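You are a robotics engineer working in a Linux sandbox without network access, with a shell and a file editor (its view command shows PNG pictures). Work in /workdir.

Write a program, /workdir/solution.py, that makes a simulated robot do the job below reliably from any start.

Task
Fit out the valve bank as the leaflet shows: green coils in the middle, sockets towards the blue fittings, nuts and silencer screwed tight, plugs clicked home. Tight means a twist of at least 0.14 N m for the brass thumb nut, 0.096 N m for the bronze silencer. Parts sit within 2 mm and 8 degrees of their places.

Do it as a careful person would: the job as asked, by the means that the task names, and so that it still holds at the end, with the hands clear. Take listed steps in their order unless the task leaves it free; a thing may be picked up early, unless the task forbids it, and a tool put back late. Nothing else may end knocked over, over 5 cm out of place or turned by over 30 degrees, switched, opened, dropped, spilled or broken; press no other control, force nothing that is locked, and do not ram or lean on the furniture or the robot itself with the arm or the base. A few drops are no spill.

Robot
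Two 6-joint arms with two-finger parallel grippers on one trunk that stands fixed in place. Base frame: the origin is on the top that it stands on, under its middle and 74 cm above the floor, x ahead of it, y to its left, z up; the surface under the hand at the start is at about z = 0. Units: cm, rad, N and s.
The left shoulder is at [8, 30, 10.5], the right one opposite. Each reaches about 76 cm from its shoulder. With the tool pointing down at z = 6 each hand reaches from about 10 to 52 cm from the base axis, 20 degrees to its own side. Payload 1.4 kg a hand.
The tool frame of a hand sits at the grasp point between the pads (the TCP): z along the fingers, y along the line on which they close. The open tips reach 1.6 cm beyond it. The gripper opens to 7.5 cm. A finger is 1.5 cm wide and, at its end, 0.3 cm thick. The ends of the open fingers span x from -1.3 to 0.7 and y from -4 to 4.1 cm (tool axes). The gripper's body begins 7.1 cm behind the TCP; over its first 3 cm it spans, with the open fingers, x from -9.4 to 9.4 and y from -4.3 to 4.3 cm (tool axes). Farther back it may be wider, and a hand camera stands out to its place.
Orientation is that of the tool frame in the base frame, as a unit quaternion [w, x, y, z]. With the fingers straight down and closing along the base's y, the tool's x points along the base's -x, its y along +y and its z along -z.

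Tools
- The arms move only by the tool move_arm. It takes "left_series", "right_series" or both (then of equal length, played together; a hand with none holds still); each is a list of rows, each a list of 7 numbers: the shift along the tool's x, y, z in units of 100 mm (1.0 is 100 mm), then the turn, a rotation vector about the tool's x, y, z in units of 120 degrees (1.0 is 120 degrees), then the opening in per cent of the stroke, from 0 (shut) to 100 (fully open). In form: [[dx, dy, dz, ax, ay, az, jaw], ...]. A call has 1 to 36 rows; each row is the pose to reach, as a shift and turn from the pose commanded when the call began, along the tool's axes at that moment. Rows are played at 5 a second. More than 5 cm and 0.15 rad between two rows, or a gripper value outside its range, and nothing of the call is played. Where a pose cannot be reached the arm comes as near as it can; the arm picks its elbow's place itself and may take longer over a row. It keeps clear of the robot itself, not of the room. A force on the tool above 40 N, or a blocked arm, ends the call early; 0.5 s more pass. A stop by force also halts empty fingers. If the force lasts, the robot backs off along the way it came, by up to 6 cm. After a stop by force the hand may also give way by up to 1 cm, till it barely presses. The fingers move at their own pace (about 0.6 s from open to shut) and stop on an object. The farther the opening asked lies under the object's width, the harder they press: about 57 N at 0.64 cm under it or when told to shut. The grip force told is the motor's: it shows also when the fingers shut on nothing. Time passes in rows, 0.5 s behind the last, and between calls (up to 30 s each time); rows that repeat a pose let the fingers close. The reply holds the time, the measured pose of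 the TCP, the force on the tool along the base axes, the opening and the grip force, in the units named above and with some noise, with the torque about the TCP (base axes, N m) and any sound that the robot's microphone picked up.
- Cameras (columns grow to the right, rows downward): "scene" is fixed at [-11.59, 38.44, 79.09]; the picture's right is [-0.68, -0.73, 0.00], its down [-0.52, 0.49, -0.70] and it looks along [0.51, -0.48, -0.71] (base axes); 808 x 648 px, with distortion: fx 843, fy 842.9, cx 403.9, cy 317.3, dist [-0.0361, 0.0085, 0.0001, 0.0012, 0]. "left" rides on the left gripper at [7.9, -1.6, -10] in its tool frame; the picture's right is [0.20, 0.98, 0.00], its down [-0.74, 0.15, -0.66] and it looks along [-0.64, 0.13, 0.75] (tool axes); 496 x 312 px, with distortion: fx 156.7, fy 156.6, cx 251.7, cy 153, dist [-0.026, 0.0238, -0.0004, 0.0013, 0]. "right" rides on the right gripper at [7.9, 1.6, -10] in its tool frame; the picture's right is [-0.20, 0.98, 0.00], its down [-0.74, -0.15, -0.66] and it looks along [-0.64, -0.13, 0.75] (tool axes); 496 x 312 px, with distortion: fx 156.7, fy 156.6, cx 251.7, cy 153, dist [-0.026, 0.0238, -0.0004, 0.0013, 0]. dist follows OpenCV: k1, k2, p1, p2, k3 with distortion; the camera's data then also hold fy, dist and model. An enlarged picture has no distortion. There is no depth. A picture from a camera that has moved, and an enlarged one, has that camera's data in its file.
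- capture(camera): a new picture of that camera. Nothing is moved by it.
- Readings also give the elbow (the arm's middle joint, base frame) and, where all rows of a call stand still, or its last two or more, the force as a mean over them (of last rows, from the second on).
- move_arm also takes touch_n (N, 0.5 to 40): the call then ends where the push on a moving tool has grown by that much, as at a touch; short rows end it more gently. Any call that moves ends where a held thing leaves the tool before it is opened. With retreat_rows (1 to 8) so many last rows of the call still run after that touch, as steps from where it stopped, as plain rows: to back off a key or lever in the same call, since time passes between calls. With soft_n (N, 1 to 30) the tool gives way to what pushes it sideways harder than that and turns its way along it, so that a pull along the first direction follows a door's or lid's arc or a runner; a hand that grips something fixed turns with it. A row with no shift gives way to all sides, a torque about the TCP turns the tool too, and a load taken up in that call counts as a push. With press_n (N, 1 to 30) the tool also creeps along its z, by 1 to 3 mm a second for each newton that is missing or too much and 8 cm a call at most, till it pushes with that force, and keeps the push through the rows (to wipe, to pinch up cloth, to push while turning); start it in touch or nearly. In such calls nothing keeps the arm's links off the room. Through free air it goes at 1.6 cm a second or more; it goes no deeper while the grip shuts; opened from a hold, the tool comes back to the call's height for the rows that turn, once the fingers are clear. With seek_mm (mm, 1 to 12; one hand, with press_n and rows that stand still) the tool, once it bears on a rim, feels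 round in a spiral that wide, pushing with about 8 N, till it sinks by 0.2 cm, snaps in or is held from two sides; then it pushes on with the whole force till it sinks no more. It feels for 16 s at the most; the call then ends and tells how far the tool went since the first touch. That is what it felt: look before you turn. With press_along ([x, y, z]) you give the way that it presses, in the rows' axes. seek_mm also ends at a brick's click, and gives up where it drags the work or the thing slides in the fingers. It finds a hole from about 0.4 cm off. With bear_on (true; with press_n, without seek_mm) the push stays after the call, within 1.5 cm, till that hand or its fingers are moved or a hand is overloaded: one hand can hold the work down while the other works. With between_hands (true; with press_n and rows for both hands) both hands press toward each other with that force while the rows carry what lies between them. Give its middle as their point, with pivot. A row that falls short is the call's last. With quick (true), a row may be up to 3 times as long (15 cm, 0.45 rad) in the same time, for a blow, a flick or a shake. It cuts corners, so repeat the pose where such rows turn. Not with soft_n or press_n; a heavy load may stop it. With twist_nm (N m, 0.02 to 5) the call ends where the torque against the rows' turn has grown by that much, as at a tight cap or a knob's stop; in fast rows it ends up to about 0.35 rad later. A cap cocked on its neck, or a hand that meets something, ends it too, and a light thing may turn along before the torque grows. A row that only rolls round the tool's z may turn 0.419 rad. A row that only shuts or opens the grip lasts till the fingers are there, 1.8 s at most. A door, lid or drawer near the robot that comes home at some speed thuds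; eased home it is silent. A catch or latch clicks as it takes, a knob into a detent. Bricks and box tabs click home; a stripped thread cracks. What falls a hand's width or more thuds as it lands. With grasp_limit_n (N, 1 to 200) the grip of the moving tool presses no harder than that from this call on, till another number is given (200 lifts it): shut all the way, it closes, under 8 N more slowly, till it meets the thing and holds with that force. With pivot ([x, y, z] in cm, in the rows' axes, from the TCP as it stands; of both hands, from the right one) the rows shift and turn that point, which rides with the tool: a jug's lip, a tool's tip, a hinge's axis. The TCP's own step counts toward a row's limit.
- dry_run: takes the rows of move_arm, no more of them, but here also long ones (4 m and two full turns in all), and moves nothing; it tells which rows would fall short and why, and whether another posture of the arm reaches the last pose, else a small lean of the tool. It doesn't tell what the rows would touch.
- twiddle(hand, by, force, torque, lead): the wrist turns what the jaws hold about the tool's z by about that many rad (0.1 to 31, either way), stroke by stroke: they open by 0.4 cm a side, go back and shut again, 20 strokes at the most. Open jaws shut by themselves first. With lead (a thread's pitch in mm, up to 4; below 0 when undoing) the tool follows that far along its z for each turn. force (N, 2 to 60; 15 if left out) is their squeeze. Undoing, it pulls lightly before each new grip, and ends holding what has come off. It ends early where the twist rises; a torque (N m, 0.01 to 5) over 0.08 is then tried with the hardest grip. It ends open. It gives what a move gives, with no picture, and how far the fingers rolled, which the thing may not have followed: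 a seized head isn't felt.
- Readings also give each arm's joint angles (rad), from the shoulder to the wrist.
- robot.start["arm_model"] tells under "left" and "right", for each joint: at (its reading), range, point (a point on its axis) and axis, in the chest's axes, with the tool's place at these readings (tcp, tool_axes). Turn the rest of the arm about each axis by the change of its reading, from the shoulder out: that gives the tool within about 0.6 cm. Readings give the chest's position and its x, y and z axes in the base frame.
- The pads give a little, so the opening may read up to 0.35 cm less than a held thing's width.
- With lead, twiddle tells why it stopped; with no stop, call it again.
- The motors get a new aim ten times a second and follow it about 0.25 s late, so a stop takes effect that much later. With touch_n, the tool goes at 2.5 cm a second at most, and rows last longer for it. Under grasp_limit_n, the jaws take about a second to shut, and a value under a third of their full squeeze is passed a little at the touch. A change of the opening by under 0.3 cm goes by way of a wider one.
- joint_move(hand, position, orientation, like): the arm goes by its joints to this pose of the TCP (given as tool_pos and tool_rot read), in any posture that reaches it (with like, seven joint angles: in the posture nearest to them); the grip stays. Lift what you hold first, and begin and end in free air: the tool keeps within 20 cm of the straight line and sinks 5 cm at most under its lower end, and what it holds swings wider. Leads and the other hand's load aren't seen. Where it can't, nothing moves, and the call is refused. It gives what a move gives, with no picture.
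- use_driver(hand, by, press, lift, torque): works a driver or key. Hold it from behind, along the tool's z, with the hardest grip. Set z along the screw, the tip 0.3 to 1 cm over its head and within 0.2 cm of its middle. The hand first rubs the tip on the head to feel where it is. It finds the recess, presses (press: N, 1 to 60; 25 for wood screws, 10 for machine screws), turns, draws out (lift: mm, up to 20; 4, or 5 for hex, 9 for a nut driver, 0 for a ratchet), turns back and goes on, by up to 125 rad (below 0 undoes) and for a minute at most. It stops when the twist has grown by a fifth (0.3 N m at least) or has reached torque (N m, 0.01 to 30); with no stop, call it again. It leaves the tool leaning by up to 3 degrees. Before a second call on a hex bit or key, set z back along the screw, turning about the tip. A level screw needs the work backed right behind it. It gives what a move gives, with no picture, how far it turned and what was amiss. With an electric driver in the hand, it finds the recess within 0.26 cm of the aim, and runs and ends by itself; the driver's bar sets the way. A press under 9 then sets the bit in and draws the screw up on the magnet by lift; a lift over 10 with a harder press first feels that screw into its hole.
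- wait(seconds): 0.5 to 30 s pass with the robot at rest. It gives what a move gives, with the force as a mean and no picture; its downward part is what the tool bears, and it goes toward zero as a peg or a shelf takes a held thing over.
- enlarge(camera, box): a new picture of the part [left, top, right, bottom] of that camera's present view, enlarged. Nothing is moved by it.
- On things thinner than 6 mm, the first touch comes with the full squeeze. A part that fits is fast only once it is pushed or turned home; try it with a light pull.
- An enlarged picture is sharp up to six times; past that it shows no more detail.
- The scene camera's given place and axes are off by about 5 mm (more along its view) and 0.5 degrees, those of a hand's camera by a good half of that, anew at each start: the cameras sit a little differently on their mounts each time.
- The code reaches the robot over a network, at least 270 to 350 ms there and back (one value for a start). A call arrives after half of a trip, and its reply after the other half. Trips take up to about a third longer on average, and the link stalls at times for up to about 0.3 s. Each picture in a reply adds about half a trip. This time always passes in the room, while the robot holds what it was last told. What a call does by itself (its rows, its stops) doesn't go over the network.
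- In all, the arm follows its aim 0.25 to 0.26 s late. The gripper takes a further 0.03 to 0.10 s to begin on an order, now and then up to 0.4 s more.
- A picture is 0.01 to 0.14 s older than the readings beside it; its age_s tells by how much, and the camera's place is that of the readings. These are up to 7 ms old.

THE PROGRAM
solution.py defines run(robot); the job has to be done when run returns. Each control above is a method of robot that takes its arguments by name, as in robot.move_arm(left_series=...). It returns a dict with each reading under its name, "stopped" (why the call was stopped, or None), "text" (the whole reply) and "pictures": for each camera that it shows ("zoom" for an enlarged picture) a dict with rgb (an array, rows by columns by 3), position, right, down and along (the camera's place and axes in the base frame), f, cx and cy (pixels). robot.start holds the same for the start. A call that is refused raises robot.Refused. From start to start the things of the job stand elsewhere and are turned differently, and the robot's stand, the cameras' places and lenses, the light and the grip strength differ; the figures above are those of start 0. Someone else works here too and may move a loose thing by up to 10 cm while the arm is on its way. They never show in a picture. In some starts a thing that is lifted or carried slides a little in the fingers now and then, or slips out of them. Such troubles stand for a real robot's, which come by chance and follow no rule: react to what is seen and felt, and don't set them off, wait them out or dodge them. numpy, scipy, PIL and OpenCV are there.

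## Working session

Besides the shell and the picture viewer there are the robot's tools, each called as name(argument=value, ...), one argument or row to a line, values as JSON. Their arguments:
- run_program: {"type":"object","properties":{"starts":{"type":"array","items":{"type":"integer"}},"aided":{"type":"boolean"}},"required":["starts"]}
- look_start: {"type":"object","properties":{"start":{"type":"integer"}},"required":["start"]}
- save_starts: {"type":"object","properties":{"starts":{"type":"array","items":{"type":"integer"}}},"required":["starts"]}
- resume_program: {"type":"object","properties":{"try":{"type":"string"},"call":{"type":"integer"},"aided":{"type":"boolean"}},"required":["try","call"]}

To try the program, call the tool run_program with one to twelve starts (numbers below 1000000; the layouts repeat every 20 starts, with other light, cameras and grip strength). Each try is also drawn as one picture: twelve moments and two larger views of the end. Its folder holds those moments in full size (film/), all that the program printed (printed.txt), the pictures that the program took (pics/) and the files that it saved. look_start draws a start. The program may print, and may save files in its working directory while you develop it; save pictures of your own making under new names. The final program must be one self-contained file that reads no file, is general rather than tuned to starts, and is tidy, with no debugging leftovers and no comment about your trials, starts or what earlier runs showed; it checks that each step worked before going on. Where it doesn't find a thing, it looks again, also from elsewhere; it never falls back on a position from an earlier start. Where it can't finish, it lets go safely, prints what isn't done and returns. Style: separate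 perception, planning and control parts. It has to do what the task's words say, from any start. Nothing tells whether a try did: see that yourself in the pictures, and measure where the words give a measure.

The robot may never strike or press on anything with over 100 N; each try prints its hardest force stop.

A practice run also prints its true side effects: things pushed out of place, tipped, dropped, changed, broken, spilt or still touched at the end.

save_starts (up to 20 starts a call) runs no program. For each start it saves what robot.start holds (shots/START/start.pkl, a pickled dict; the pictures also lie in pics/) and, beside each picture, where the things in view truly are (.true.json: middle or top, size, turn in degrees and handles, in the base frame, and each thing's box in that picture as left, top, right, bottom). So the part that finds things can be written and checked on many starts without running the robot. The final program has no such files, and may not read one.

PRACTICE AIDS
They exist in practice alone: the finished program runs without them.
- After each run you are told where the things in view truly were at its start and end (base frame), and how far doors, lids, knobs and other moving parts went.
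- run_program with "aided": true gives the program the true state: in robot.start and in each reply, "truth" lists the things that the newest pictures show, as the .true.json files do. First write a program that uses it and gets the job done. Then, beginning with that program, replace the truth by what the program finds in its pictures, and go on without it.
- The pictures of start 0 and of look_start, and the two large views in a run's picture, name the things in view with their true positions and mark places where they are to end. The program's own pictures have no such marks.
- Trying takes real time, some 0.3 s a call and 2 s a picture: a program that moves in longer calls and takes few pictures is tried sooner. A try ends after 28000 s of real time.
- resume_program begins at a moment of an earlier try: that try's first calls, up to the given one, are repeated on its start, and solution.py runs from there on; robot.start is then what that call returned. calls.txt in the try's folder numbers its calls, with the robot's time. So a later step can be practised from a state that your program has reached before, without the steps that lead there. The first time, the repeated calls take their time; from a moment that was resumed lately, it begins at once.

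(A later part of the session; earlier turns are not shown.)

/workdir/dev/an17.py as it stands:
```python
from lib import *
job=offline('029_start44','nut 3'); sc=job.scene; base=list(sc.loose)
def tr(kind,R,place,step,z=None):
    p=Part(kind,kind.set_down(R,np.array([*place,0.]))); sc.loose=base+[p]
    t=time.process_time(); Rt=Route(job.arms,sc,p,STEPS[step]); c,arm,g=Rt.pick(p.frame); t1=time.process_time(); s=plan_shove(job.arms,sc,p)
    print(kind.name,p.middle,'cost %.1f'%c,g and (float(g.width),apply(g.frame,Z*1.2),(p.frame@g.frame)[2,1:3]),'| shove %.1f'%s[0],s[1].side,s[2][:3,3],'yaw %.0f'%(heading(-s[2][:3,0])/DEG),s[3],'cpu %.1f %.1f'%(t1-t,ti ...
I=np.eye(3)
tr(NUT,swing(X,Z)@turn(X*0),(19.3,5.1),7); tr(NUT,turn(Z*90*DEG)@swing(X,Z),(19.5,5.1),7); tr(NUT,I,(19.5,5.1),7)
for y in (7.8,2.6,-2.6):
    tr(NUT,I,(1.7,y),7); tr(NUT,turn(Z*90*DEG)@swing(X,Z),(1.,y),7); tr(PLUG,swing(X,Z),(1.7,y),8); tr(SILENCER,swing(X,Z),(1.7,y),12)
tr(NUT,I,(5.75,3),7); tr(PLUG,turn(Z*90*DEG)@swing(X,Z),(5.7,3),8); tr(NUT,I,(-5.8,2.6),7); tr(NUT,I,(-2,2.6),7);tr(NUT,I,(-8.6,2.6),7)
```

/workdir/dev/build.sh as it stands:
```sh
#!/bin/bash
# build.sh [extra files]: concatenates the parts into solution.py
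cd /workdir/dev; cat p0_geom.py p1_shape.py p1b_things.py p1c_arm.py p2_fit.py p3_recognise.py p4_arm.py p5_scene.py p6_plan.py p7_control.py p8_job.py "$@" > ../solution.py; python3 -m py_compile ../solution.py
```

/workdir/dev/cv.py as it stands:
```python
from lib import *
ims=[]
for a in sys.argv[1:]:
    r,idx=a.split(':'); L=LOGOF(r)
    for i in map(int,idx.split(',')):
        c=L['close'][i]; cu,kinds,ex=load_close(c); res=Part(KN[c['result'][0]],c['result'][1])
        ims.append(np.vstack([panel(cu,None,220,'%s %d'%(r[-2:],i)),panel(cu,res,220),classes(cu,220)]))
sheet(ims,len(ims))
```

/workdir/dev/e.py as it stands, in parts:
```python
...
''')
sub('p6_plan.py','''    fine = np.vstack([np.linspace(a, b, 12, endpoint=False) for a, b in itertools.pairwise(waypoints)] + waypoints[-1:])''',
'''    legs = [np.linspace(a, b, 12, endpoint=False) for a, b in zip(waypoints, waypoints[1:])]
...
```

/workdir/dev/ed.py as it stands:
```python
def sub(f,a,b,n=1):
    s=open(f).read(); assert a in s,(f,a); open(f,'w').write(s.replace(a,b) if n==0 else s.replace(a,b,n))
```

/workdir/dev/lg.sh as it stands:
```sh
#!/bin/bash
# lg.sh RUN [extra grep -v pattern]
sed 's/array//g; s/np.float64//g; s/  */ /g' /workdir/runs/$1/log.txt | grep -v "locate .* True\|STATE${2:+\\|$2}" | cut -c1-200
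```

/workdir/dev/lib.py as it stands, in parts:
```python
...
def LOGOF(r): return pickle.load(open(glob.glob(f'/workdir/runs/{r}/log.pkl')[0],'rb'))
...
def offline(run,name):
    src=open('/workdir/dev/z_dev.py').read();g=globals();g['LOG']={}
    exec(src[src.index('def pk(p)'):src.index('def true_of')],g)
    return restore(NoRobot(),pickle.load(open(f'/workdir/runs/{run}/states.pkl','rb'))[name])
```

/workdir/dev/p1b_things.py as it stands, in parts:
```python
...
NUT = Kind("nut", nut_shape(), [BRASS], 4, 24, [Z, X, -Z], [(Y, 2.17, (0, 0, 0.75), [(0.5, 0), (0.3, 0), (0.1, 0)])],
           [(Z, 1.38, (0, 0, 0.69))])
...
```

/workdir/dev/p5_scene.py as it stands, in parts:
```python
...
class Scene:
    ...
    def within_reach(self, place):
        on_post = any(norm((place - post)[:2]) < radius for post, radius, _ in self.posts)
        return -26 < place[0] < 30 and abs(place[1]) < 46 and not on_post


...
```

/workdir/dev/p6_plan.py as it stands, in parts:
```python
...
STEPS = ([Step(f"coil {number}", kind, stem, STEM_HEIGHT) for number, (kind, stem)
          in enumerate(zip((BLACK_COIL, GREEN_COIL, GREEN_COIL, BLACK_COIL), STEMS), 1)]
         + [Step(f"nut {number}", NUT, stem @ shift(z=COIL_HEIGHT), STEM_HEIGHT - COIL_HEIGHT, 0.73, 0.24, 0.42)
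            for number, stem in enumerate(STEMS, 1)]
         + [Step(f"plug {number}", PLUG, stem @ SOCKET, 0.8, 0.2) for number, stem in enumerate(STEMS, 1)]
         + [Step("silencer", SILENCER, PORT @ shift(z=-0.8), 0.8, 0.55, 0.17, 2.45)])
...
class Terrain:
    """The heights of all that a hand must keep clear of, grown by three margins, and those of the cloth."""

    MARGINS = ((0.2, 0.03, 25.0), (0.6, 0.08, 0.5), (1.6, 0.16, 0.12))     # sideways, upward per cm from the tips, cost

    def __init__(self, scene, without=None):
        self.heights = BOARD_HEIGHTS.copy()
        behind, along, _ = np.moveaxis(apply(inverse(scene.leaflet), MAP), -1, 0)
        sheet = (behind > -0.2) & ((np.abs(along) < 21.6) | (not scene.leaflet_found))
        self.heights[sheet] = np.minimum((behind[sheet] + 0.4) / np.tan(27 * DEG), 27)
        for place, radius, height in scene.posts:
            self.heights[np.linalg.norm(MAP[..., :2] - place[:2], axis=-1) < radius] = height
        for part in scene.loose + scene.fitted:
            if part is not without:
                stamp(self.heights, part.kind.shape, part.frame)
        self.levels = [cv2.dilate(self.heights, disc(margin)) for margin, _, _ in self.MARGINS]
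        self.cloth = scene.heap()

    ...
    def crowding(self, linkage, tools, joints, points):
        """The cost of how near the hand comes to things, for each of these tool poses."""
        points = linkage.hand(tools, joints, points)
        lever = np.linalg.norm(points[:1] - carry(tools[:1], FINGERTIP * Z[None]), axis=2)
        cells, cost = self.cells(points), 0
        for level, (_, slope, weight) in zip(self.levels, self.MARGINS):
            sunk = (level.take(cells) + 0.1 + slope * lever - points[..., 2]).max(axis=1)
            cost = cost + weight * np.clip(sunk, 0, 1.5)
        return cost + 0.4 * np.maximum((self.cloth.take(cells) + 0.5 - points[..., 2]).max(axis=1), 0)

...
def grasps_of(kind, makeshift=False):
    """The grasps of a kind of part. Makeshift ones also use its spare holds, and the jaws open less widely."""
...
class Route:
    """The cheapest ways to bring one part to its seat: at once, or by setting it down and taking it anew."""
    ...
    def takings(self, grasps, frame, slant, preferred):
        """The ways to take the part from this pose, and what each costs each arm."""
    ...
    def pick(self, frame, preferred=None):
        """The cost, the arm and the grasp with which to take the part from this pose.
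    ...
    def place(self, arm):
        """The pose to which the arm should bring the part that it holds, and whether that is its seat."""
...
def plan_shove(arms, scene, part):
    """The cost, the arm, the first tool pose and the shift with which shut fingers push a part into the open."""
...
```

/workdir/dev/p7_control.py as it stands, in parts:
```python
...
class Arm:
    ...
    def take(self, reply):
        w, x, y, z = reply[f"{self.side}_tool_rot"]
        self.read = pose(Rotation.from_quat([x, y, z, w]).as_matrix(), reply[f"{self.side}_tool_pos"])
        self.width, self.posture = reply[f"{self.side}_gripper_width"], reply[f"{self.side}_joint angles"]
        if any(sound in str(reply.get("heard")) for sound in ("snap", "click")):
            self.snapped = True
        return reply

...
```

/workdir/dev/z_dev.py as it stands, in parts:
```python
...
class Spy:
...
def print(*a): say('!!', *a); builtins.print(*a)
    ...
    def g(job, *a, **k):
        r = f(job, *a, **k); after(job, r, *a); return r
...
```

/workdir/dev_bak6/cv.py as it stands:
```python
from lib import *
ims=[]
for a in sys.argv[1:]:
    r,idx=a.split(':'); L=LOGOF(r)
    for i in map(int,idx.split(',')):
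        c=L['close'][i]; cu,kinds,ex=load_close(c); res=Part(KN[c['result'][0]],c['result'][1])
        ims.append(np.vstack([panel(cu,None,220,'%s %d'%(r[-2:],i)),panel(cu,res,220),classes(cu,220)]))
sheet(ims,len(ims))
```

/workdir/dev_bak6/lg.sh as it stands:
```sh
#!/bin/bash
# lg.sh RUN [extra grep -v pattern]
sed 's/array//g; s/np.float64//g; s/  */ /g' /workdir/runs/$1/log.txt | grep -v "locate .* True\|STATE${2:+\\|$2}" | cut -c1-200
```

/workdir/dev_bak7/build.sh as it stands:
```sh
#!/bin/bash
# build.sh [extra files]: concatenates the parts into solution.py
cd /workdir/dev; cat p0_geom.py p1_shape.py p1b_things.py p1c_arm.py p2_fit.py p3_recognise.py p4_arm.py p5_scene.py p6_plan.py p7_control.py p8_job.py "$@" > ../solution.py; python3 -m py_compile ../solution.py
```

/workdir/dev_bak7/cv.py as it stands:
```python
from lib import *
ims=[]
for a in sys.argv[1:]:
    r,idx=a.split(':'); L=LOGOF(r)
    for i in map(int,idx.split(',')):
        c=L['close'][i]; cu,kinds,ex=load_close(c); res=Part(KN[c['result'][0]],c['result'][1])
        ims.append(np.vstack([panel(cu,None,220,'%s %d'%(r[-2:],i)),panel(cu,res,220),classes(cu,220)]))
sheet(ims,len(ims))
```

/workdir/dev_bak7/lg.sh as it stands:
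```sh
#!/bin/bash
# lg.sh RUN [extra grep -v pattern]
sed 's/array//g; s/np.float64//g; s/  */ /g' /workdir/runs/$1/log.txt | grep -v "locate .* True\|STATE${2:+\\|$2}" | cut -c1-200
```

View /workdir/v/a.png

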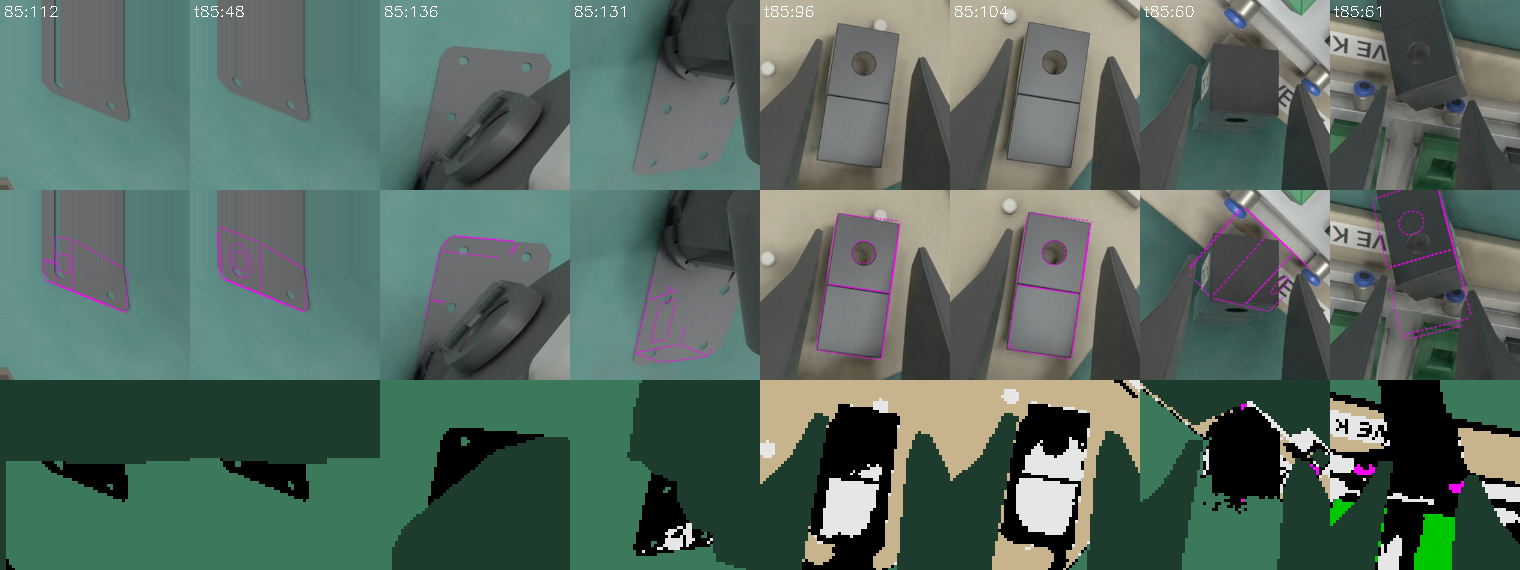

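```bash
cd /workdir/dev; ./lg.sh 031_start89 | sed -n '/^369 /,/^520 /p' | grep -v "^[0-9]* [0-9]* stroke\|> move" | cut -c1-170 | head -70
```

```text
369 731 !! DROP nut 12 14 [ 1.82 -0.13 10.71]
371 733 !! nut 3: dropped
375 736 Closeup 53 nut 2 [ 3.6 -2.9 5.22] tilt 44 [0.93 0.43] 
376 736 Closeup 54 nut 1 [ 5.08 -3.61 2.58] tilt 90 [0.94 0.4 ] 
376 736 # recovered; missing [0, 0, 0, 0, 0]
376 736 route [ 3.6 -2.9 5.22] cost 25.43 left cpu 0.9
389 771 Closeup 55 nut 2 [ 7.2 -2.18 2.2 ] tilt 0 [0.82 0.75] 
389 771 # shove True [ 3.6 -2.9 5.22]
389 771 route [7.67 6.3 2.57] cost 40.44 right cpu 1.1
389 771 route [ 7.2 -2.18 2.2 ] cost 0.18 left cpu 0.0
392 778 Closeup 56 nut 2 [ 7.19 -2.21 2.2 ] tilt 0 [0.85 0.8 ] ('moved', ([-0.01, -0.03, 0. ]), ([-0.07, 0.01, -2.01]))
392 778 route [ 7.19 -2.21 2.2 ] cost -0.07 left cpu 0.0
397 786 HeldCloseup 57 nut 2 [0.04 0.01 1.04] tilt 179 [0.79 0.75] ('moved', ([ 0.09, 0.01, -0.06]), ([ 0.06, -0.83, -0. ]))
397 786 # picked left nut [ 7.19 -2.21 2.2 ] lean 0 w 2.06 est [ 7.07 -2.11 4.64] err [-0.13 -0.01 0.04] tilt 1 yaw -1.0
401 792 HeldCloseup 58 nut 2 [0.04 0.01 1.03] tilt 179 [0.8 0.72] ('moved', ([ 0. , -0. , -0.01]), ([-0.35, 0.12, -0. ]))
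401 792 height 1.74 est [ 1.61 -0.06 9.4 ] err [ 0.01 0.04 -0. ] tilt 1 yaw -88.0
404 802 # lined [1.73 0. 6.97] lean 1 est [ 1.67 -0.02 8.92] err [-0.03 0.08 0.02] tilt 1 yaw -88.0
408 803 HeldCloseup 59 nut 2 [0.05 0.01 1.02] tilt 178 [0.8 0.76] ('moved', ([ 0.01, 0. , -0.01]), ([-0.06, -0.93, -0. ]))
408 803 height 0.82 est [1.74 0.03 8.48] err [0.04 0.03 0.08] tilt 0 yaw -88.0
408 803 # inserted nut 3 est [1.74 0.03 8.48] err [0.04 0.03 0.08] tilt 0 yaw -88.0
411 812 # fast True 0.06
473 957 SeatCloseup 60 nut 2 [ 1.71 -0. 7.72] tilt 0 [0.86 0.81] ('moved', ([-0.02, -0. , 0.06]), ([-0.29, -0.17, 0.05]))
473 957 # DONE nut 3 (([1.7, 0. , 7.7]), 0, -101.0)
473 957 route [7.67 6.3 2.57] cost 40.44 right cpu 1.1
473 957 # shove False [7.67 6.3 2.57]
477 971 Closeup 61 nut 0 [9.59 7.37 2.58] tilt 90 [0. 0.] ('moved', ([1.91, 1.06, 0.01]), ([-117.03, -135.94, -0.51]))
477 971 !! nut 4: the nut is not where it was
480 977 # recovered; missing [0, 0, 0, 1, 0]
483 981 Closeup 62 nut 2 [7.67 6.23 2.6 ] tilt 86 [0.8 0.67] 
483 981 route [7.67 6.23 2.6 ] cost 40.43 left cpu 1.1
483 981 # shove False [7.67 6.23 2.6 ]
486 999 !! nut 4: the left arm did not get there: it fell short
490 1002 Closeup 63 nut 2 [7.68 6.34 2.59] tilt 95 [0.7 0.67] 
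490 1002 # recovered; missing [0, 0, 0, 0, 0]
490 1002 route [7.68 6.34 2.59] cost 40.83 left cpu 1.1
490 1002 # shove False [7.68 6.34 2.59]
493 1015 locate left False 0.85 52 [-0.05 -0.02 -0.07] [ 0.04 -0.04 -0.04] at [6.75 5.54 6.57]
493 1015 Closeup 64 nut 0 [10.05 6.99 2.19] tilt 0 [0.03 0. ] ('moved', ([ 2.37, 0.65, -0.4 ]), ([-117.68, -12.94, 105.09]))
493 1015 !! nut 4: the nut is not where it was
497 1020 Closeup 65 nut 2 [7.7 6.34 2.58] tilt 90 [0.45 0.63] 
497 1020 # recovered; missing [0, 0, 0, 0, 0]
497 1020 route [7.7 6.34 2.58] cost 42.97 left cpu 1.1
497 1020 # shove False [7.7 6.34 2.58]
500 1032 Closeup 66 nut 2 [7.61 6.25 2.58] tilt 90 [0.5 0.76] ('moved', ([-0.09, -0.08, -0. ]), ([ 0.09, -0.23, 0.19]))
500 1032 route [7.61 6.25 2.58] cost 42.97 left cpu 0.0
503 1042 Closeup 67 nut 2 [7.67 6.32 2.55] tilt 90 [0.79 0.71] ('moved', ([ 0.06, 0.06, -0.03]), ([-0.11, 0.25, -0.16]))
503 1042 route [7.67 6.32 2.55] cost 42.17 left cpu 0.0
510 1053 HeldCloseup 68 nut 2 [-0.11 0.02 0.98] tilt 105 [0.81 0.78] ('moved', ([ 0. , 0.02, -0.04]), ([-0.06, 0.46, -0.23]))
510 1053 # picked left nut [7.67 6.32 2.55] lean 15 w 2.05 est [7.55 6.49 5.26] err [-0.05 -0.01 0.06] tilt 90 yaw 113.0
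514 1060 HeldCloseup 69 nut 2 [-0.1 0.02 0.98] tilt 106 [0.75 0.85] ('moved', ([ 0., -0., 0.]), ([0.03, 0.22, 0.12]))
514 1060 height 1.05 est [ -1.97 -11.07 6.12] err [0.03 0.03 0.02] tilt 90 yaw 105.0
517 1069 # lined [ -1.23 -10.92 5.07] lean 16 est [ -1.87 -10.98 5.58] err [-0.07 -0.08 -0.02] tilt 91 yaw 105.0
520 1074 # set down [ -1.23 -10.92 5.07] tilt 90
```

```bash
cd /workdir/dev; cat p0_geom.py; sed -n 1,74p p1_shape.py; sed -n 112,123p p1_shape.py; sed -n '1,36p;58,195p' p2_fit.py
```

```text
"""Fits out the valve bank: four coils, four thumb nuts, four plugs and the silencer, in the leaflet's order.

The parts of this file: geometry and the models of the things and the arms; perception, which finds poses by fitting
these models to pictures; planning, which chooses grasps and paths; control, which moves one arm; and the job, which
joins them step by step. Lengths are in cm, angles in rad, and a pose is a 4 x 4 matrix.
"""
import contextlib
import functools
import itertools

import cv2
import numpy as np
from scipy.spatial import ConvexHull
from scipy.spatial.transform import Rotation

cv2.setNumThreads(1)

# ======================================================================================================================
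# Geometry
# ======================================================================================================================

DEG = np.pi / 180
X, Y, Z = np.eye(3)


def turn(vector):
    """The rotation matrix of a rotation vector."""
    return cv2.Rodrigues(np.asarray(vector, float))[0]


def turn_vector(rotation):
    return Rotation.from_matrix(rotation).as_rotvec()


def pose(rotation=np.eye(3), place=(0, 0, 0)):
    result = np.eye(4)
    result[:3, :3], result[:3, 3] = rotation, place
    return result


def shift(x=0.0, y=0.0, z=0.0):
    return pose(place=(x, y, z))


def spin(vector):
    return pose(turn(vector))


def inverse(frame):
    return pose(frame[:3, :3].T, -frame[:3, :3].T @ frame[:3, 3])


def apply(frame, points):
    return np.asarray(points, float) @ frame[:3, :3].T + frame[:3, 3]


def nudge(frame, step):
    """The frame shifted by step[:3] and turned about its own origin by step[3:], both along the outer axes."""
    return pose(turn(step[3:]) @ frame[:3, :3], frame[:3, 3] + step[:3])


def gap(to, start):
    """The step for which nudge(start, step) is `to`."""
    return np.r_[to[:3, 3] - start[:3, 3], turn_vector(to[:3, :3] @ start[:3, :3].T)]


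def norm(vector):
    return float(np.linalg.norm(vector))


def unit(vectors):
    return vectors / np.maximum(np.linalg.norm(vectors, axis=-1, keepdims=True), 1e-9)


def angle_between(a, b):
    return float(np.arccos(np.clip(unit(a) @ unit(b), -1, 1)))


def swing(a, b):
    """The smallest rotation that takes direction a to direction b."""
    axis = np.cross(a, b)
    if norm(axis) < 1e-6:
        axis = np.cross(a, X if abs(a[0]) < 0.9 else Y)
    return turn(unit(axis) * angle_between(a, b))


def heading(direction):
    return float(np.arctan2(direction[1], direction[0]))


def wrap(angle, period=2 * np.pi):
    return (angle + period / 2) % period - period / 2


def plus_minus(limit, step):
    return np.arange(-int(limit / step), int(limit / step) + 1) * step


def spread(places, turns, axes=np.eye(3)):
    """The information matrix of a pose with these standard deviations (cm, degrees) along the given axes."""
    basis = np.kron(np.eye(2), axes)
    return basis @ np.diag(np.r_[np.ones(3) * places, np.ones(3) * turns * DEG] ** -2.0) @ basis.T


def axis_spins(axis, angles):
    """Poses that are turned about one of the coordinate axes (0, 1 or 2), one for each angle."""
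    result = np.zeros(np.shape(angles) + (4, 4))
    a, b = (axis + 1) % 3, (axis + 2) % 3
    result[..., axis, axis] = result[..., 3, 3] = 1
    result[..., a, a] = result[..., b, b] = np.cos(angles)
    result[..., b, a], result[..., a, b] = np.sin(angles), -np.sin(angles)
    return result


def carry(frames, points):
    """The points as placed by each of the frames: an array of frames by points by 3."""
    return np.swapaxes(frames[..., :3, :3] @ points.T + frames[..., :3, 3:], -1, -2)


# ======================================================================================================================
# Models of the things
# ======================================================================================================================


class Shape:
    """A rigid thing: convex solids that fill and hide, and the lines on it that a camera sees."""

    def __init__(self, spacing):
        self.spacing = spacing
        self.solids = []    # (corners, planes, colour)
        self.marks = []     # flat patches of another colour: (outline, normal, colour)
        self.limbs = []     # samples of turned surfaces: centre, axis, radius, slope
        self.points, self.tangents = [], []

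    def solid(self, corners, colour=None):
        corners = np.asarray(corners, float)
        planes = np.unique(ConvexHull(corners).equations.round(5), axis=0)
        self.solids.append((corners, planes, colour))

    def line(self, start, end, spacing=None):
        start, end = np.asarray(start, float), np.asarray(end, float)
        count = max(2, round(norm(end - start) / (spacing or self.spacing)))
        for fraction in (np.arange(count) + 1.0) / (count + 1):
            self.points.append(start + fraction * (end - start))
            self.tangents.append(unit(end - start))

    def loop(self, corners, spacing=None):
        for start, end in zip(corners, np.roll(corners, -1, axis=0)):
            self.line(start, end, spacing)

    def circle(self, radius, height, frame=np.eye(4)):
        outline = ring(radius, height, int(np.clip(round(2 * np.pi * radius / self.spacing), 12, 40)))
        self.points.extend(apply(frame, outline))
        self.tangents.extend(unit(np.cross(Z, outline)) @ frame[:3, :3].T)

    def prism(self, lower, upper, colour=None, lines="lower upper sides", spacing=None):
        self.solid(np.vstack([lower, upper]), colour)
        if "lower" in lines:
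            self.loop(lower, spacing)
        if "upper" in lines:
            self.loop(upper, spacing)
        if "sides" in lines:
            for start, end in zip(lower, upper):
                self.line(start, end, spacing)

    def turned(self, profile, colour=None, circles=(), frame=np.eye(4)):
        """A convex body of revolution about the frame's z, from its (radius, height) profile."""
        self.solid(apply(frame, np.vstack([ring(radius, height, 14) for radius, height in profile])), colour)
        for index in circles:
            self.circle(*profile[index], frame)
        for (r0, h0), (r1, h1) in zip(profile, profile[1:]):
            count = int((h1 - h0) / min(self.spacing, 0.2))
            for fraction in (np.arange(count) + 1.0) / (count + 1):
                centre = apply(frame, Z * (h0 + fraction * (h1 - h0)))
                self.limbs.append(np.r_[centre, frame[:3, 2], r0 + fraction * (r1 - r0), (r1 - r0) / (h1 - h0)])

    def mark(self, outline, normal, colour, lines=True):
        self.marks.append((np.asarray(outline, float), np.asarray(normal, float), colour))
        if lines:
            self.loop(outline)

    def spot(self, radius, height, normal, colour):
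        self.mark(ring(radius, height, 10), normal, colour, lines=False)
        self.circle(radius, height)

    def finish(self):
        self.points, self.tangents = np.reshape(self.points, (-1, 3)), np.reshape(self.tangents, (-1, 3))
        self.limbs = np.reshape(self.limbs, (-1, 8))
        self.corners = np.vstack([corners for corners, _, _ in self.solids])
        self.planes = np.vstack([planes for _, planes, _ in self.solids])
        self.firsts = np.cumsum([0] + [len(planes) for _, planes, _ in self.solids[:-1]])

def ring(radius, height, count):
    angles = np.arange(count) * 2 * np.pi / count
    return np.c_[radius * np.cos(angles), radius * np.sin(angles), np.full(count, float(height))]


def rectangle(x0, x1, y0, y1, z):
    return np.array([[x0, y0, z], [x1, y0, z], [x1, y1, z], [x0, y1, z]], float)


def square(half, z, x=0.0, y=0.0):
    return rectangle(x - half, x + half, y - half, y + half, z)


# ======================================================================================================================
# Perception: pictures and edges
# ======================================================================================================================


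class Picture:
    """An undistorted picture. Its camera frame has x to the right, y down and z along the view."""

    def __init__(self, rgb, focal, centre):
        self.rgb, self.focal, self.centre = np.asarray(rgb), focal, np.array(centre, float)
        self.size = np.array(self.rgb.shape[1::-1])
        self.smooth = cv2.GaussianBlur(self.rgb.astype(np.float32), (0, 0), 0.7)

    def window(self, place, half, count=64):
        """A small square picture of what lies within `half` cm round a place in the camera frame."""
        middle = self.project(place)
        scale = count * place[2] ** 2 / (2 * half * self.focal * norm(place))
        corner = (count - 1) / 2 - scale * middle
        blurred = cv2.GaussianBlur(self.rgb, (0, 0), max(0.3 / scale, 0.3))
        rgb = cv2.warpAffine(blurred, np.c_[np.eye(2) * scale, corner], (count, count), borderMode=cv2.BORDER_REPLICATE)
        return Picture(rgb, self.focal * scale, self.centre * scale + corner)

    def project(self, points):
        return self.focal * points[..., :2] / np.maximum(points[..., 2:], 0.3) + self.centre

    def rays(self, pixels):
        return np.concatenate([(pixels - self.centre) / self.focal, np.ones_like(pixels[..., :1])], axis=-1)

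    def canvas(self, value=0):
        return np.full(self.rgb.shape[:2], value, np.uint8)

    def shows(self, pixels, border=2):
        return ((pixels > border) & (pixels < self.size - 1 - border)).all(axis=-1)



def told_camera(data):
    """The pose of a picture's camera in the base frame, as the robot tells it."""
    axes = Rotation.from_matrix(np.array([data["right"], data["down"], data["along"]]).T).as_matrix()
    return pose(axes, data["position"])


def read_picture(reply):
    data = reply["pictures"]["zoom"]
    return Picture(data["rgb"], data["f"], (data["cx"], data["cy"])), told_camera(data)


def cut_at_lens(corners):
    """Points whose hull is the part of a convex solid that lies in front of the camera."""
    ahead = corners[:, 2] > 0.5
    if ahead.all():
        return corners
    front, back = corners[ahead][:, None], corners[~ahead][None]
    cuts = back + (front - back) * ((0.5 - back[..., 2:]) / (front[..., 2:] - back[..., 2:]))
    return np.vstack([corners[ahead], cuts.reshape(-1, 3)])


def hidden(points, hiders):
    """Which points in the camera frame lie behind one of the hiders, each a shape, its pose and a margin."""
    result = np.zeros(len(points), bool)
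    for shape, frame, margin in hiders:
        near = np.linalg.norm(np.cross(unit(points), apply(frame, shape.middle)), axis=1) < shape.radius + 2 * margin
        if near.any():
            into = inverse(frame)
            result[near] |= shape.hides(into[:3, 3], apply(into, points[near]), margin)
    return result


def seen_lines(shape, frame, hiders=()):
    """The line samples of a shape at this pose in the camera frame that nothing hides, in the shape's own frame."""
    eye = inverse(frame)[:3, 3]
    points, tangents = shape.outline(eye)
    places = apply(frame, points)
    seen = (places[:, 2] > 2) & ~shape.hides(eye, points) & ~hidden(places, hiders)
    return points[seen], tangents[seen]


def image_lines(picture, frame, points, tangents):
    """Where line samples fall in a picture: pixels, normals, and which of them it shows well enough."""
    pixels = picture.project(apply(frame, points))
    along = picture.project(apply(frame, points + 0.01 * tangents)) - pixels
    size = picture.focal * 0.01 / np.maximum(apply(frame, points)[:, 2], 0.3)
    usable = picture.shows(pixels) & (np.linalg.norm(along, axis=1) > 0.3 * size)
    return pixels, unit(along)[:, ::-1] * (1, -1), usable


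def find_edges(picture, pixels, normals, sigma):
    """For each line sample the offset to the likeliest edge, and how far that edge can be trusted (0 to 1)."""
    reach = int(2.2 * sigma + 2)
    contrast = picture.edge_profiles(pixels, normals, reach)
    middle = contrast[:, 1:-1]
    peaks = (middle >= contrast[:, :-2]) & (middle > contrast[:, 2:])
    offsets = np.arange(1 - reach, reach)
    merit = peaks * middle / (middle + 2.5) * np.exp(-0.5 * (offsets / (sigma + 0.5)) ** 2)
    rows, best = np.arange(len(pixels)), merit.argmax(axis=1)
    before, peak, after = (contrast[rows, best + step] for step in range(3))
    fine = np.clip(0.5 * (before - after) / np.minimum(before - 2 * peak + after, -1e-6), -0.5, 0.5)
    return offsets[best] + fine, peaks[rows, best] * np.clip((peak - 0.35) / 0.9, 0, 1)


class Fit:
    """A pose found from edges, with the share of the lines that have an edge under them and its information."""

    def __init__(self, frame, support=0.0, count=0, information=np.zeros((6, 6))):
        self.frame, self.support, self.count, self.information = frame, support, count, information


def fit_edges(shape, frame, pictures, prior, information, hiders=(), search=0.3):
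    """Refines a pose in the camera frame so that the shape's lines lie on the edges of pictures from one place.

    The pose is drawn towards `prior` by `information`; `search` is how far off the lines may be at first (cm).
    """
    result = Fit(frame)
    for stage, share in enumerate((1, 0.7, 0.5, 0.3, 0.2, 0.1, 0.05, 0)):
        if stage % 3 == 0:
            points, tangents = seen_lines(shape, frame, hiders)
        if len(points) < 8:
            return Fit(frame)
        distance = np.median(apply(frame, points)[:, 2])
        matches = []
        for picture in pictures:
            pixels, normals, usable = image_lines(picture, frame, points, tangents)
            if usable.any():
                sigma = float(np.clip(share * search * picture.focal / distance, 0.9, 16))
                offsets, trust = find_edges(picture, pixels[usable], normals[usable], sigma)
                edges = pixels[usable] + offsets[:, None] * normals[usable]
                matches.append((picture, points[usable], edges, normals[usable], trust, sigma))
        if not matches:
            return Fit(frame)
        for _ in range(3):
            normal, pull, hits = np.zeros((6, 6)), np.zeros(6), []
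            for picture, where, edges, normals, trust, sigma in matches:
                place = apply(frame, where)
                misses = np.sum((edges - picture.project(place)) * normals, axis=1)
                slopes = np.c_[normals, -np.sum(normals * place[:, :2], axis=1) / place[:, 2]]
                slopes *= picture.focal / place[:, 2:]
                slopes = np.c_[slopes, np.cross(place - frame[:3, 3], slopes)]
                weights = trust / (1 + (misses / (0.75 * sigma)) ** 2) ** 2 / (1.0 + sigma) ** 2
                normal += slopes.T @ (slopes * weights[:, None])
                pull += slopes.T @ (weights * misses)
                hits.append(trust * np.exp(-0.5 * (misses / 0.9) ** 2))
            frame = nudge(frame, np.linalg.solve(normal + information, pull + information @ gap(prior, frame)))
        hits = np.concatenate(hits)
        result = Fit(frame, float(hits.mean()), len(hits), normal)
    return result


def search_edges(shape, frame, picture, hiders, turn_range):
    """A few poses near `frame` whose lines lie on many edges, for a camera that may point this far elsewhere."""
    points, tangents = seen_lines(shape, frame, hiders)
    _, normals, usable = image_lines(picture, frame, points, tangents)
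    if usable.sum() < 20:
        return []
    keep = np.flatnonzero(usable)[::1 + usable.sum() // 350]
    place, bins = apply(frame, points[keep]), np.round(np.arctan2(*normals[keep].T[::-1]) / np.pi * 8).astype(int) % 8
    across, down = (cv2.Sobel(picture.smooth, -1, *order) / 4 for order in ((1, 0), (0, 1)))
    level = 2.0 + 0.035 * picture.smooth.mean(axis=2)
    maps = np.array([np.linalg.norm(np.cos(a) * across + np.sin(a) * down, axis=2) / level
                     for a in np.arange(8) * np.pi / 8], np.float32)
    maps = np.clip(maps - 0.5 * np.roll(maps, 4, axis=0) - 0.7, 0, 2)
    maps = np.array([cv2.GaussianBlur(one, (0, 0), 1.0) - cv2.GaussianBlur(one, (0, 0), 6) for one in maps])
    maps[:, [0, -1]], maps[:, :, [0, -1]] = 0, 0
    steps, centre, found = plus_minus(turn_range, 1.6 / picture.focal), np.median(place, axis=0), []
    pans = Rotation.from_rotvec([(a, b, 0) for a in steps for b in steps]).as_matrix().astype(np.float32)
    for roll in plus_minus(0.65 * turn_range, 1.5 * DEG):
        for scale in plus_minus(0.5 * turn_range, 0.03):
            change = pose(turn(unit(centre) * roll), centre * scale)
            moved = np.swapaxes(pans @ apply(change, place).T.astype(np.float32), 1, 2)
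            pixels = np.clip(picture.project(moved) + 0.5, 0, picture.size - 1).astype(int)
            scores = maps[bins, pixels[..., 1], pixels[..., 0]].mean(axis=1)
            found.append((scores.max(), pose(pans[scores.argmax()]) @ change @ frame))
    return [frame for _, frame in sorted(found, key=lambda one: -one[0])[:6]]
```

```bash
cd /workdir/dev; cat > an23.py <<'E'
from lib import *
job=offline('031_start89','nut 3'); sc=job.scene
for p in sc.loose: print(p.kind.name,p.middle,p.frame[:3,2])
p=[p for p in sc.loose if p.kind is NUT][0]
Rt=Route(job.arms,sc,p,STEPS[7]); c,arm,g=Rt.pick(p.frame); print(c,arm.side,p.frame@g.frame,Rt.least_onward)
for gr,sl in ((Rt.grasps,.06),(grasps_of(NUT,True),.5)):
    o,cs=Rt.takings(gr,p.frame,sl,None); print(len(o.tool),np.sort(cs.ravel())[:10])
s=plan_shove(job.arms,sc,p); print(s[0],s[1].side,s[2][:3,3],s[3])
L=LOGOF('031_start89')
for k in (62,):
    print([(t['name'],np.array(t['centre'])-L['site'],t['tilt']) for t in L['close'][k]['truth'] if 'plug' in t['name'] or 'nut' in t['name']])
for m in L['marks']:
    if 483<=m[0]<=487: print(m[0],m[1],'aim',m[3][-1],'got',m[4],m[5][:3,3],m[5][:3,2],m[6],len(m[3]))
E
python3 an23.py; python3 cv.py 031_start89:61,62,64,66,67
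```

```text
plug [6.66 7.35 3.2 ] [-0.  0.  1.]
plug [ -6.73 -18.49   3.21] [0. 0. 1.]
plug [  7.52 -10.06   3.25] [-0.    0.01  1.  ]
plug [-12.13 -24.98   1.72] [-0. -0.  1.]
silencer [ 14.52 -22.63   3.31] [ 0. -0.  1.]
nut [7.67 6.3  2.57] [-0.92 -0.4  -0.01]
40.44023239531322 right [[-0.64 -0.4   0.66  6.64]
 [-0.28  0.92  0.28  5.86]
 [-0.71 -0.01 -0.7   3.61]
 [ 0.    0.    0.    1.  ]] 0.15470705600408166
42 [38.43 38.45 38.45 38.45 38.45 38.5  38.5  38.5  38.55 38.57]
858 [38.43 38.44 38.44 38.44 38.44 38.44 38.44 38.44 38.44 38.44]
38.44794459994778 left [6.6  8.16 3.63] [ 2.05 -3.55  0.  ]
[('brass thumb nut', array([1.7, 5.2, 7.7]), 0), ('brass thumb nut', array([1.7, 0. , 7.7]), 0), ('brass thumb nut', array([7.6, 6.3, 2.6]), 90), ('brass thumb nut', array([ 1.7, 10.4,  7.7]), 0), ('orange indicator plug', array([  7.5, -10.1,   3.2]), 0), ('orange indicator plug', array([-12.2, -25. ,   1.7]), 0), ('orange indicator plug', array([ -6.8, -18.4,   3.2]), 0), ('orange indicator plug', array([6.7, 8.2, 3.2]), 0)]
484 right aim [-0.44 -0.1   1.29  1.6  -0.   -0.  ] got [-0.43 -0.09  1.3   1.6   0.01  0.  ] [  5.37 -44.01  21.61] [ 0.3  -0.12 -0.95] [-1.5, 3.1, -4.2] 12
486 left aim [-1.12  0.3   1.75  1.15 -0.72  1.67] got [-1.14  0.24  1.72  1.22 -0.79  1.66] [ 6.96  5.36 10.27] [ 0.64  0.32 -0.7 ] [-5.9, 3.4, 14.0] 34
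487 left aim [-1.14  0.2   1.65  1.32 -0.79  1.66] got [-1.14  0.21  1.65  1.32 -0.79  1.66] [ 6.93  5.39 12.62] [ 0.63  0.32 -0.7 ] [0.6, -0.4, -1.7] 6
```

View /workdir/v/a.png

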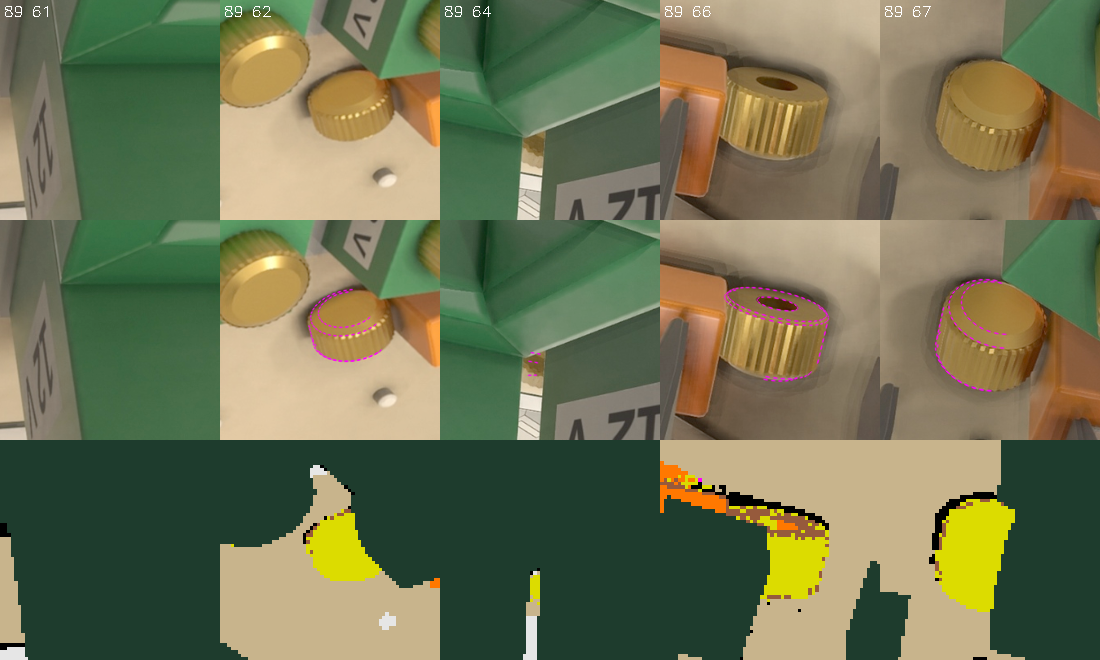

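```bash
cd /workdir/dev; python3 - <<'E'
from ed import sub
sub('p6_plan.py','''    MARGINS = ((0.2, 0.03, 25.0), (0.6, 0.08, 0.5), (1.6, 0.16, 0.12))     # sideways, upward per cm from the tips, cost
''','''    # Each margin: its width, its height per cm from the fingertips, its cost, and what each such cm adds to the cost.
    MARGINS = ((0.2, 0.03, 22.0, 3.0), (0.6, 0.08, 0.5, 0.0), (1.6, 0.16, 0.12, 0.0))
''')
sub('p6_plan.py','for margin, _, _ in self.MARGINS]','for margin, *_ in self.MARGINS]')
sub('p6_plan.py','''        for level, (_, slope, weight) in zip(self.levels, self.MARGINS):
            sunk = (level.take(cells) + 0.1 + slope * lever - points[..., 2]).max(axis=1)
            cost = cost + weight * np.clip(sunk, 0, 1.5)
''','''        for level, (_, slope, weight, growth) in zip(self.levels, self.MARGINS):
            sunk = np.clip(level.take(cells) + 0.1 + slope * lever - points[..., 2], 0, 1.5)
            cost = cost + (sunk * (weight + growth * lever)).max(axis=1)
''')
sub('p5_scene.py','''        return -26 < place[0] < 30 and abs(place[1]) < 46 and not on_post''','''        return self.posts[0][0][0] - 3 < place[0] < 30 and abs(place[1]) < 46 and not on_post''')
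E
python3 an23.py | sed -n 7,14p; python3 an17.py 2>&1 | cut -c1-190
```

```text
46.622960873043894 right [[ 0.35 -0.92 -0.19  7.96]
 [-0.8  -0.4   0.46  5.63]
 [-0.49 -0.01 -0.87  3.86]
 [ 0.    0.    0.    1.  ]] 0.15470705600408166
42 [44.11 44.13 44.23 44.25 44.25 44.25 44.35 44.37 44.37 44.37]
858 [40.45 40.45 40.45 40.45 40.45 40.45 40.45 40.45 40.45 40.45]
39.12614561417967 left [5.64 5.8  3.63] [4.1 0.  0. ]
[('brass thumb nut', array([1.7, 5.2, 7.7]), 0), ('brass thumb nut', array([1.7, 0. , 7.7]), 0), ('brass thumb nut', array([7.6, 6.3, 2.6]), 90), ('brass thumb nut', array([ 1.7, 10.4,  7.7]), 0), ('orange indicator plug', array([  7.5, -10.1,   3.2]), 0), ('orange indicator plug', array([-12.2, -25. ,   1.7]), 0), ('orange indicator plug', array([ -6.8, -18.4,   3.2]), 0), ('orange indicator plug', array([6.7, 8.2, 3.2]), 0)]
nut [19.3   5.1   1.08] cost 24.3 (0.8799999999999999, array([ 0.29, -0.  ,  0.69]), array([-0., -1.])) | shove 2.5 left [19.5   2.92  2.14] yaw -90 [0.  4.1 0. ] cpu 1.4 0.7
nut [19.5   5.1   1.08] cost 11.4 (0.8799999999999999, array([0.28, 0.07, 0.69]), array([-0.  , -0.97])) | shove 1.7 left [20.    1.91  2.14] yaw -120 [0.  5.5 0. ] cpu 1.4 0.8
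nut [19.5   5.1   0.69] cost 17.2 (2.17, array([-0.07,  0.  ,  1.03]), array([ 0.  , -0.97])) | shove 2.6 left [20.    1.52  2.14] yaw -120 [0.  5.5 0. ] cpu 0.5 0.8
nut [1.7  7.8  4.68] cost 43.2 (2.17, array([-0.  ,  0.07,  1.03]), array([ 0.  , -0.97])) | shove 4.0 left [-1.88  7.8   6.13] yaw -0 [5.5 0.  0. ] cpu 0.6 0.8
nut [1.   7.8  5.07] cost 48.1 (0.8799999999999999, array([0.2 , 0.2 , 0.69]), array([-0.  , -0.71])) | shove 3.0 left [3.18 7.8  6.13] yaw -0 [-4.1  0.   0. ] cpu 1.4 0.8
plug [1.7 7.8 5. ] cost 48.4 (2.9, array([0.28, 0.07, 1.7 ]), array([-0.  , -0.97])) | shove 4.0 left [-2.5   7.8   6.13] yaw -0 [5.5 0.  0. ] cpu 1.5 0.8
silencer [1.7  7.8  5.03] cost 46.5 (1.62, array([0.17, 0.  , 2.92]), array([ 0.  , -0.71])) | shove 2.2 left [-2.6   7.8   6.13] yaw -0 [5.5 0.  0. ] cpu 1.5 0.8
nut [1.7  2.6  4.68] cost 43.2 (2.17, array([-0.  ,  0.07,  1.03]), array([ 0.  , -0.97])) | shove 4.0 left [-1.88  2.6   6.13] yaw -0 [5.5 0.  0. ] cpu 0.5 0.7
nut [1.   2.6  5.07] cost 46.8 (1.67, array([0.27, 0.07, 0.82]), array([-0.26, -0.93])) | shove 3.0 left [3.18 2.6  6.13] yaw -0 [-4.1  0.   0. ] cpu 1.3 0.8
plug [1.7 2.6 5. ] cost 48.1 (2.05, array([-0.19,  0.  ,  2.21]), array([-0.  , -0.71])) | shove 4.0 left [-2.5   2.6   6.13] yaw -0 [5.5 0.  0. ] cpu 1.3 0.8
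silencer [1.7  2.6  5.03] cost 45.5 (1.62, array([-0.08,  0.  ,  2.67]), array([-0.  , -0.71])) | shove 2.2 left [-2.6   2.6   6.13] yaw -0 [5.5 0.  0. ] cpu 1.4 0.8
nut [ 1.7  -2.6   4.68] cost 43.2 (2.17, array([-0.  ,  0.07,  1.03]), array([ 0.  , -0.97])) | shove 4.0 left [-1.88 -2.6   6.13] yaw -0 [5.5 0.  0. ] cpu 0.6 0.8
nut [ 1.   -2.6   5.07] cost 40.5 (2.17, array([ 0.28, -0.  ,  0.68]), array([-0.  , -0.97])) | shove 3.0 left [ 3.18 -2.6   6.13] yaw -0 [-4.1  0.   0. ] cpu 1.3 0.8
plug [ 1.7 -2.6  5. ] cost 48.0 (2.05, array([-0.19,  0.  ,  2.21]), array([-0.  , -0.71])) | shove 3.7 left [-2.5  -2.6   6.13] yaw -0 [5.5 0.  0. ] cpu 1.4 0.7
silencer [ 1.7  -2.6   5.03] cost 45.4 (1.62, array([-0.08,  0.  ,  2.67]), array([-0.  , -0.71])) | shove 2.0 left [-2.6  -2.6   6.13] yaw -0 [5.5 0.  0. ] cpu 1.4 0.8
nut [5.75 3.   2.19] cost 0.9 (2.17, array([0.  , 0.  , 0.64]), array([ 0., -1.])) | shove 5.1 left [ 6.25 -0.58  3.64] yaw -0 [0.  5.5 0. ] cpu 0.1 0.7
plug [5.7  3.   2.51] cost 6.8 (2.9, array([ 0.29, -0.  ,  1.7 ]), array([-0., -1.])) | shove 4.7 left [ 6.2  -1.2   3.64] yaw -0 [0.  5.5 0. ] cpu 1.3 0.8
nut [-5.8   2.6   2.19] cost 3.0 (2.17, array([-0.2 ,  0.  ,  0.95]), array([ 0.  , -0.71])) | shove 12.1 left [-6.    0.42  3.64] yaw -90 [0.  4.1 0. ] cpu 0.5 0.8
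nut [-2.    2.6   4.68] cost 28.2 (2.17, array([ 0.  , -0.  ,  1.04]), array([ 0., -1.])) | shove 0.9 left [0.18 2.6  6.13] yaw -0 [-4.1  0.   0. ] cpu 0.5 0.7
nut [-8.6   2.6   0.69] cost 2.1 (2.17, array([-0.  ,  0.  ,  0.64]), array([ 0., -1.])) | shove 2.2 left [-8.8  -0.98  2.14] yaw -90 [0.  5.5 0. ] cpu 0.5 0.8
```

```bash
cd /workdir/dev; awk 'length>120' p[0-9]*.py; ./build.sh z_dev.py; (timeout 570 python3 mock.py 1 0 5 9 14 & timeout 570 python3 mock.py 0 2 6 12 18; wait) | grep "==\|Not done\|Error"
```

```text
== 2 t 1156 cpu 85 done 13 downs 4 aside 0 cost>2: ['3.13', '3.43', '3.52'] {}
== 6 t 1141 cpu 73 done 13 downs 2 aside 0 cost>2: ['3.03', '3.33', '3.35'] {}
Not done: plug 4, silencer.
== 0 t 1603 cpu 209 done 11 downs 0 aside 0 cost>2: ['43.2'] {(11, 'hit plug'): 0.84}
== 12 t 1099 cpu 71 done 13 downs 1 aside 0 cost>2: [] {}
== 5 t 1170 cpu 86 done 13 downs 3 aside 0 cost>2: ['3.49', '3.60', '3.61'] {}
== 18 t 1226 cpu 85 done 13 downs 4 aside 0 cost>2: ['3.33', '3.49', '3.53'] {}
== 9 t 1092 cpu 66 done 13 downs 1 aside 0 cost>2: ['3.30', '3.60', '4.17'] {}
== 14 t 1366 cpu 98 done 13 downs 8 aside 0 cost>2: ['4.18', '4.48', '4.51'] {}
```

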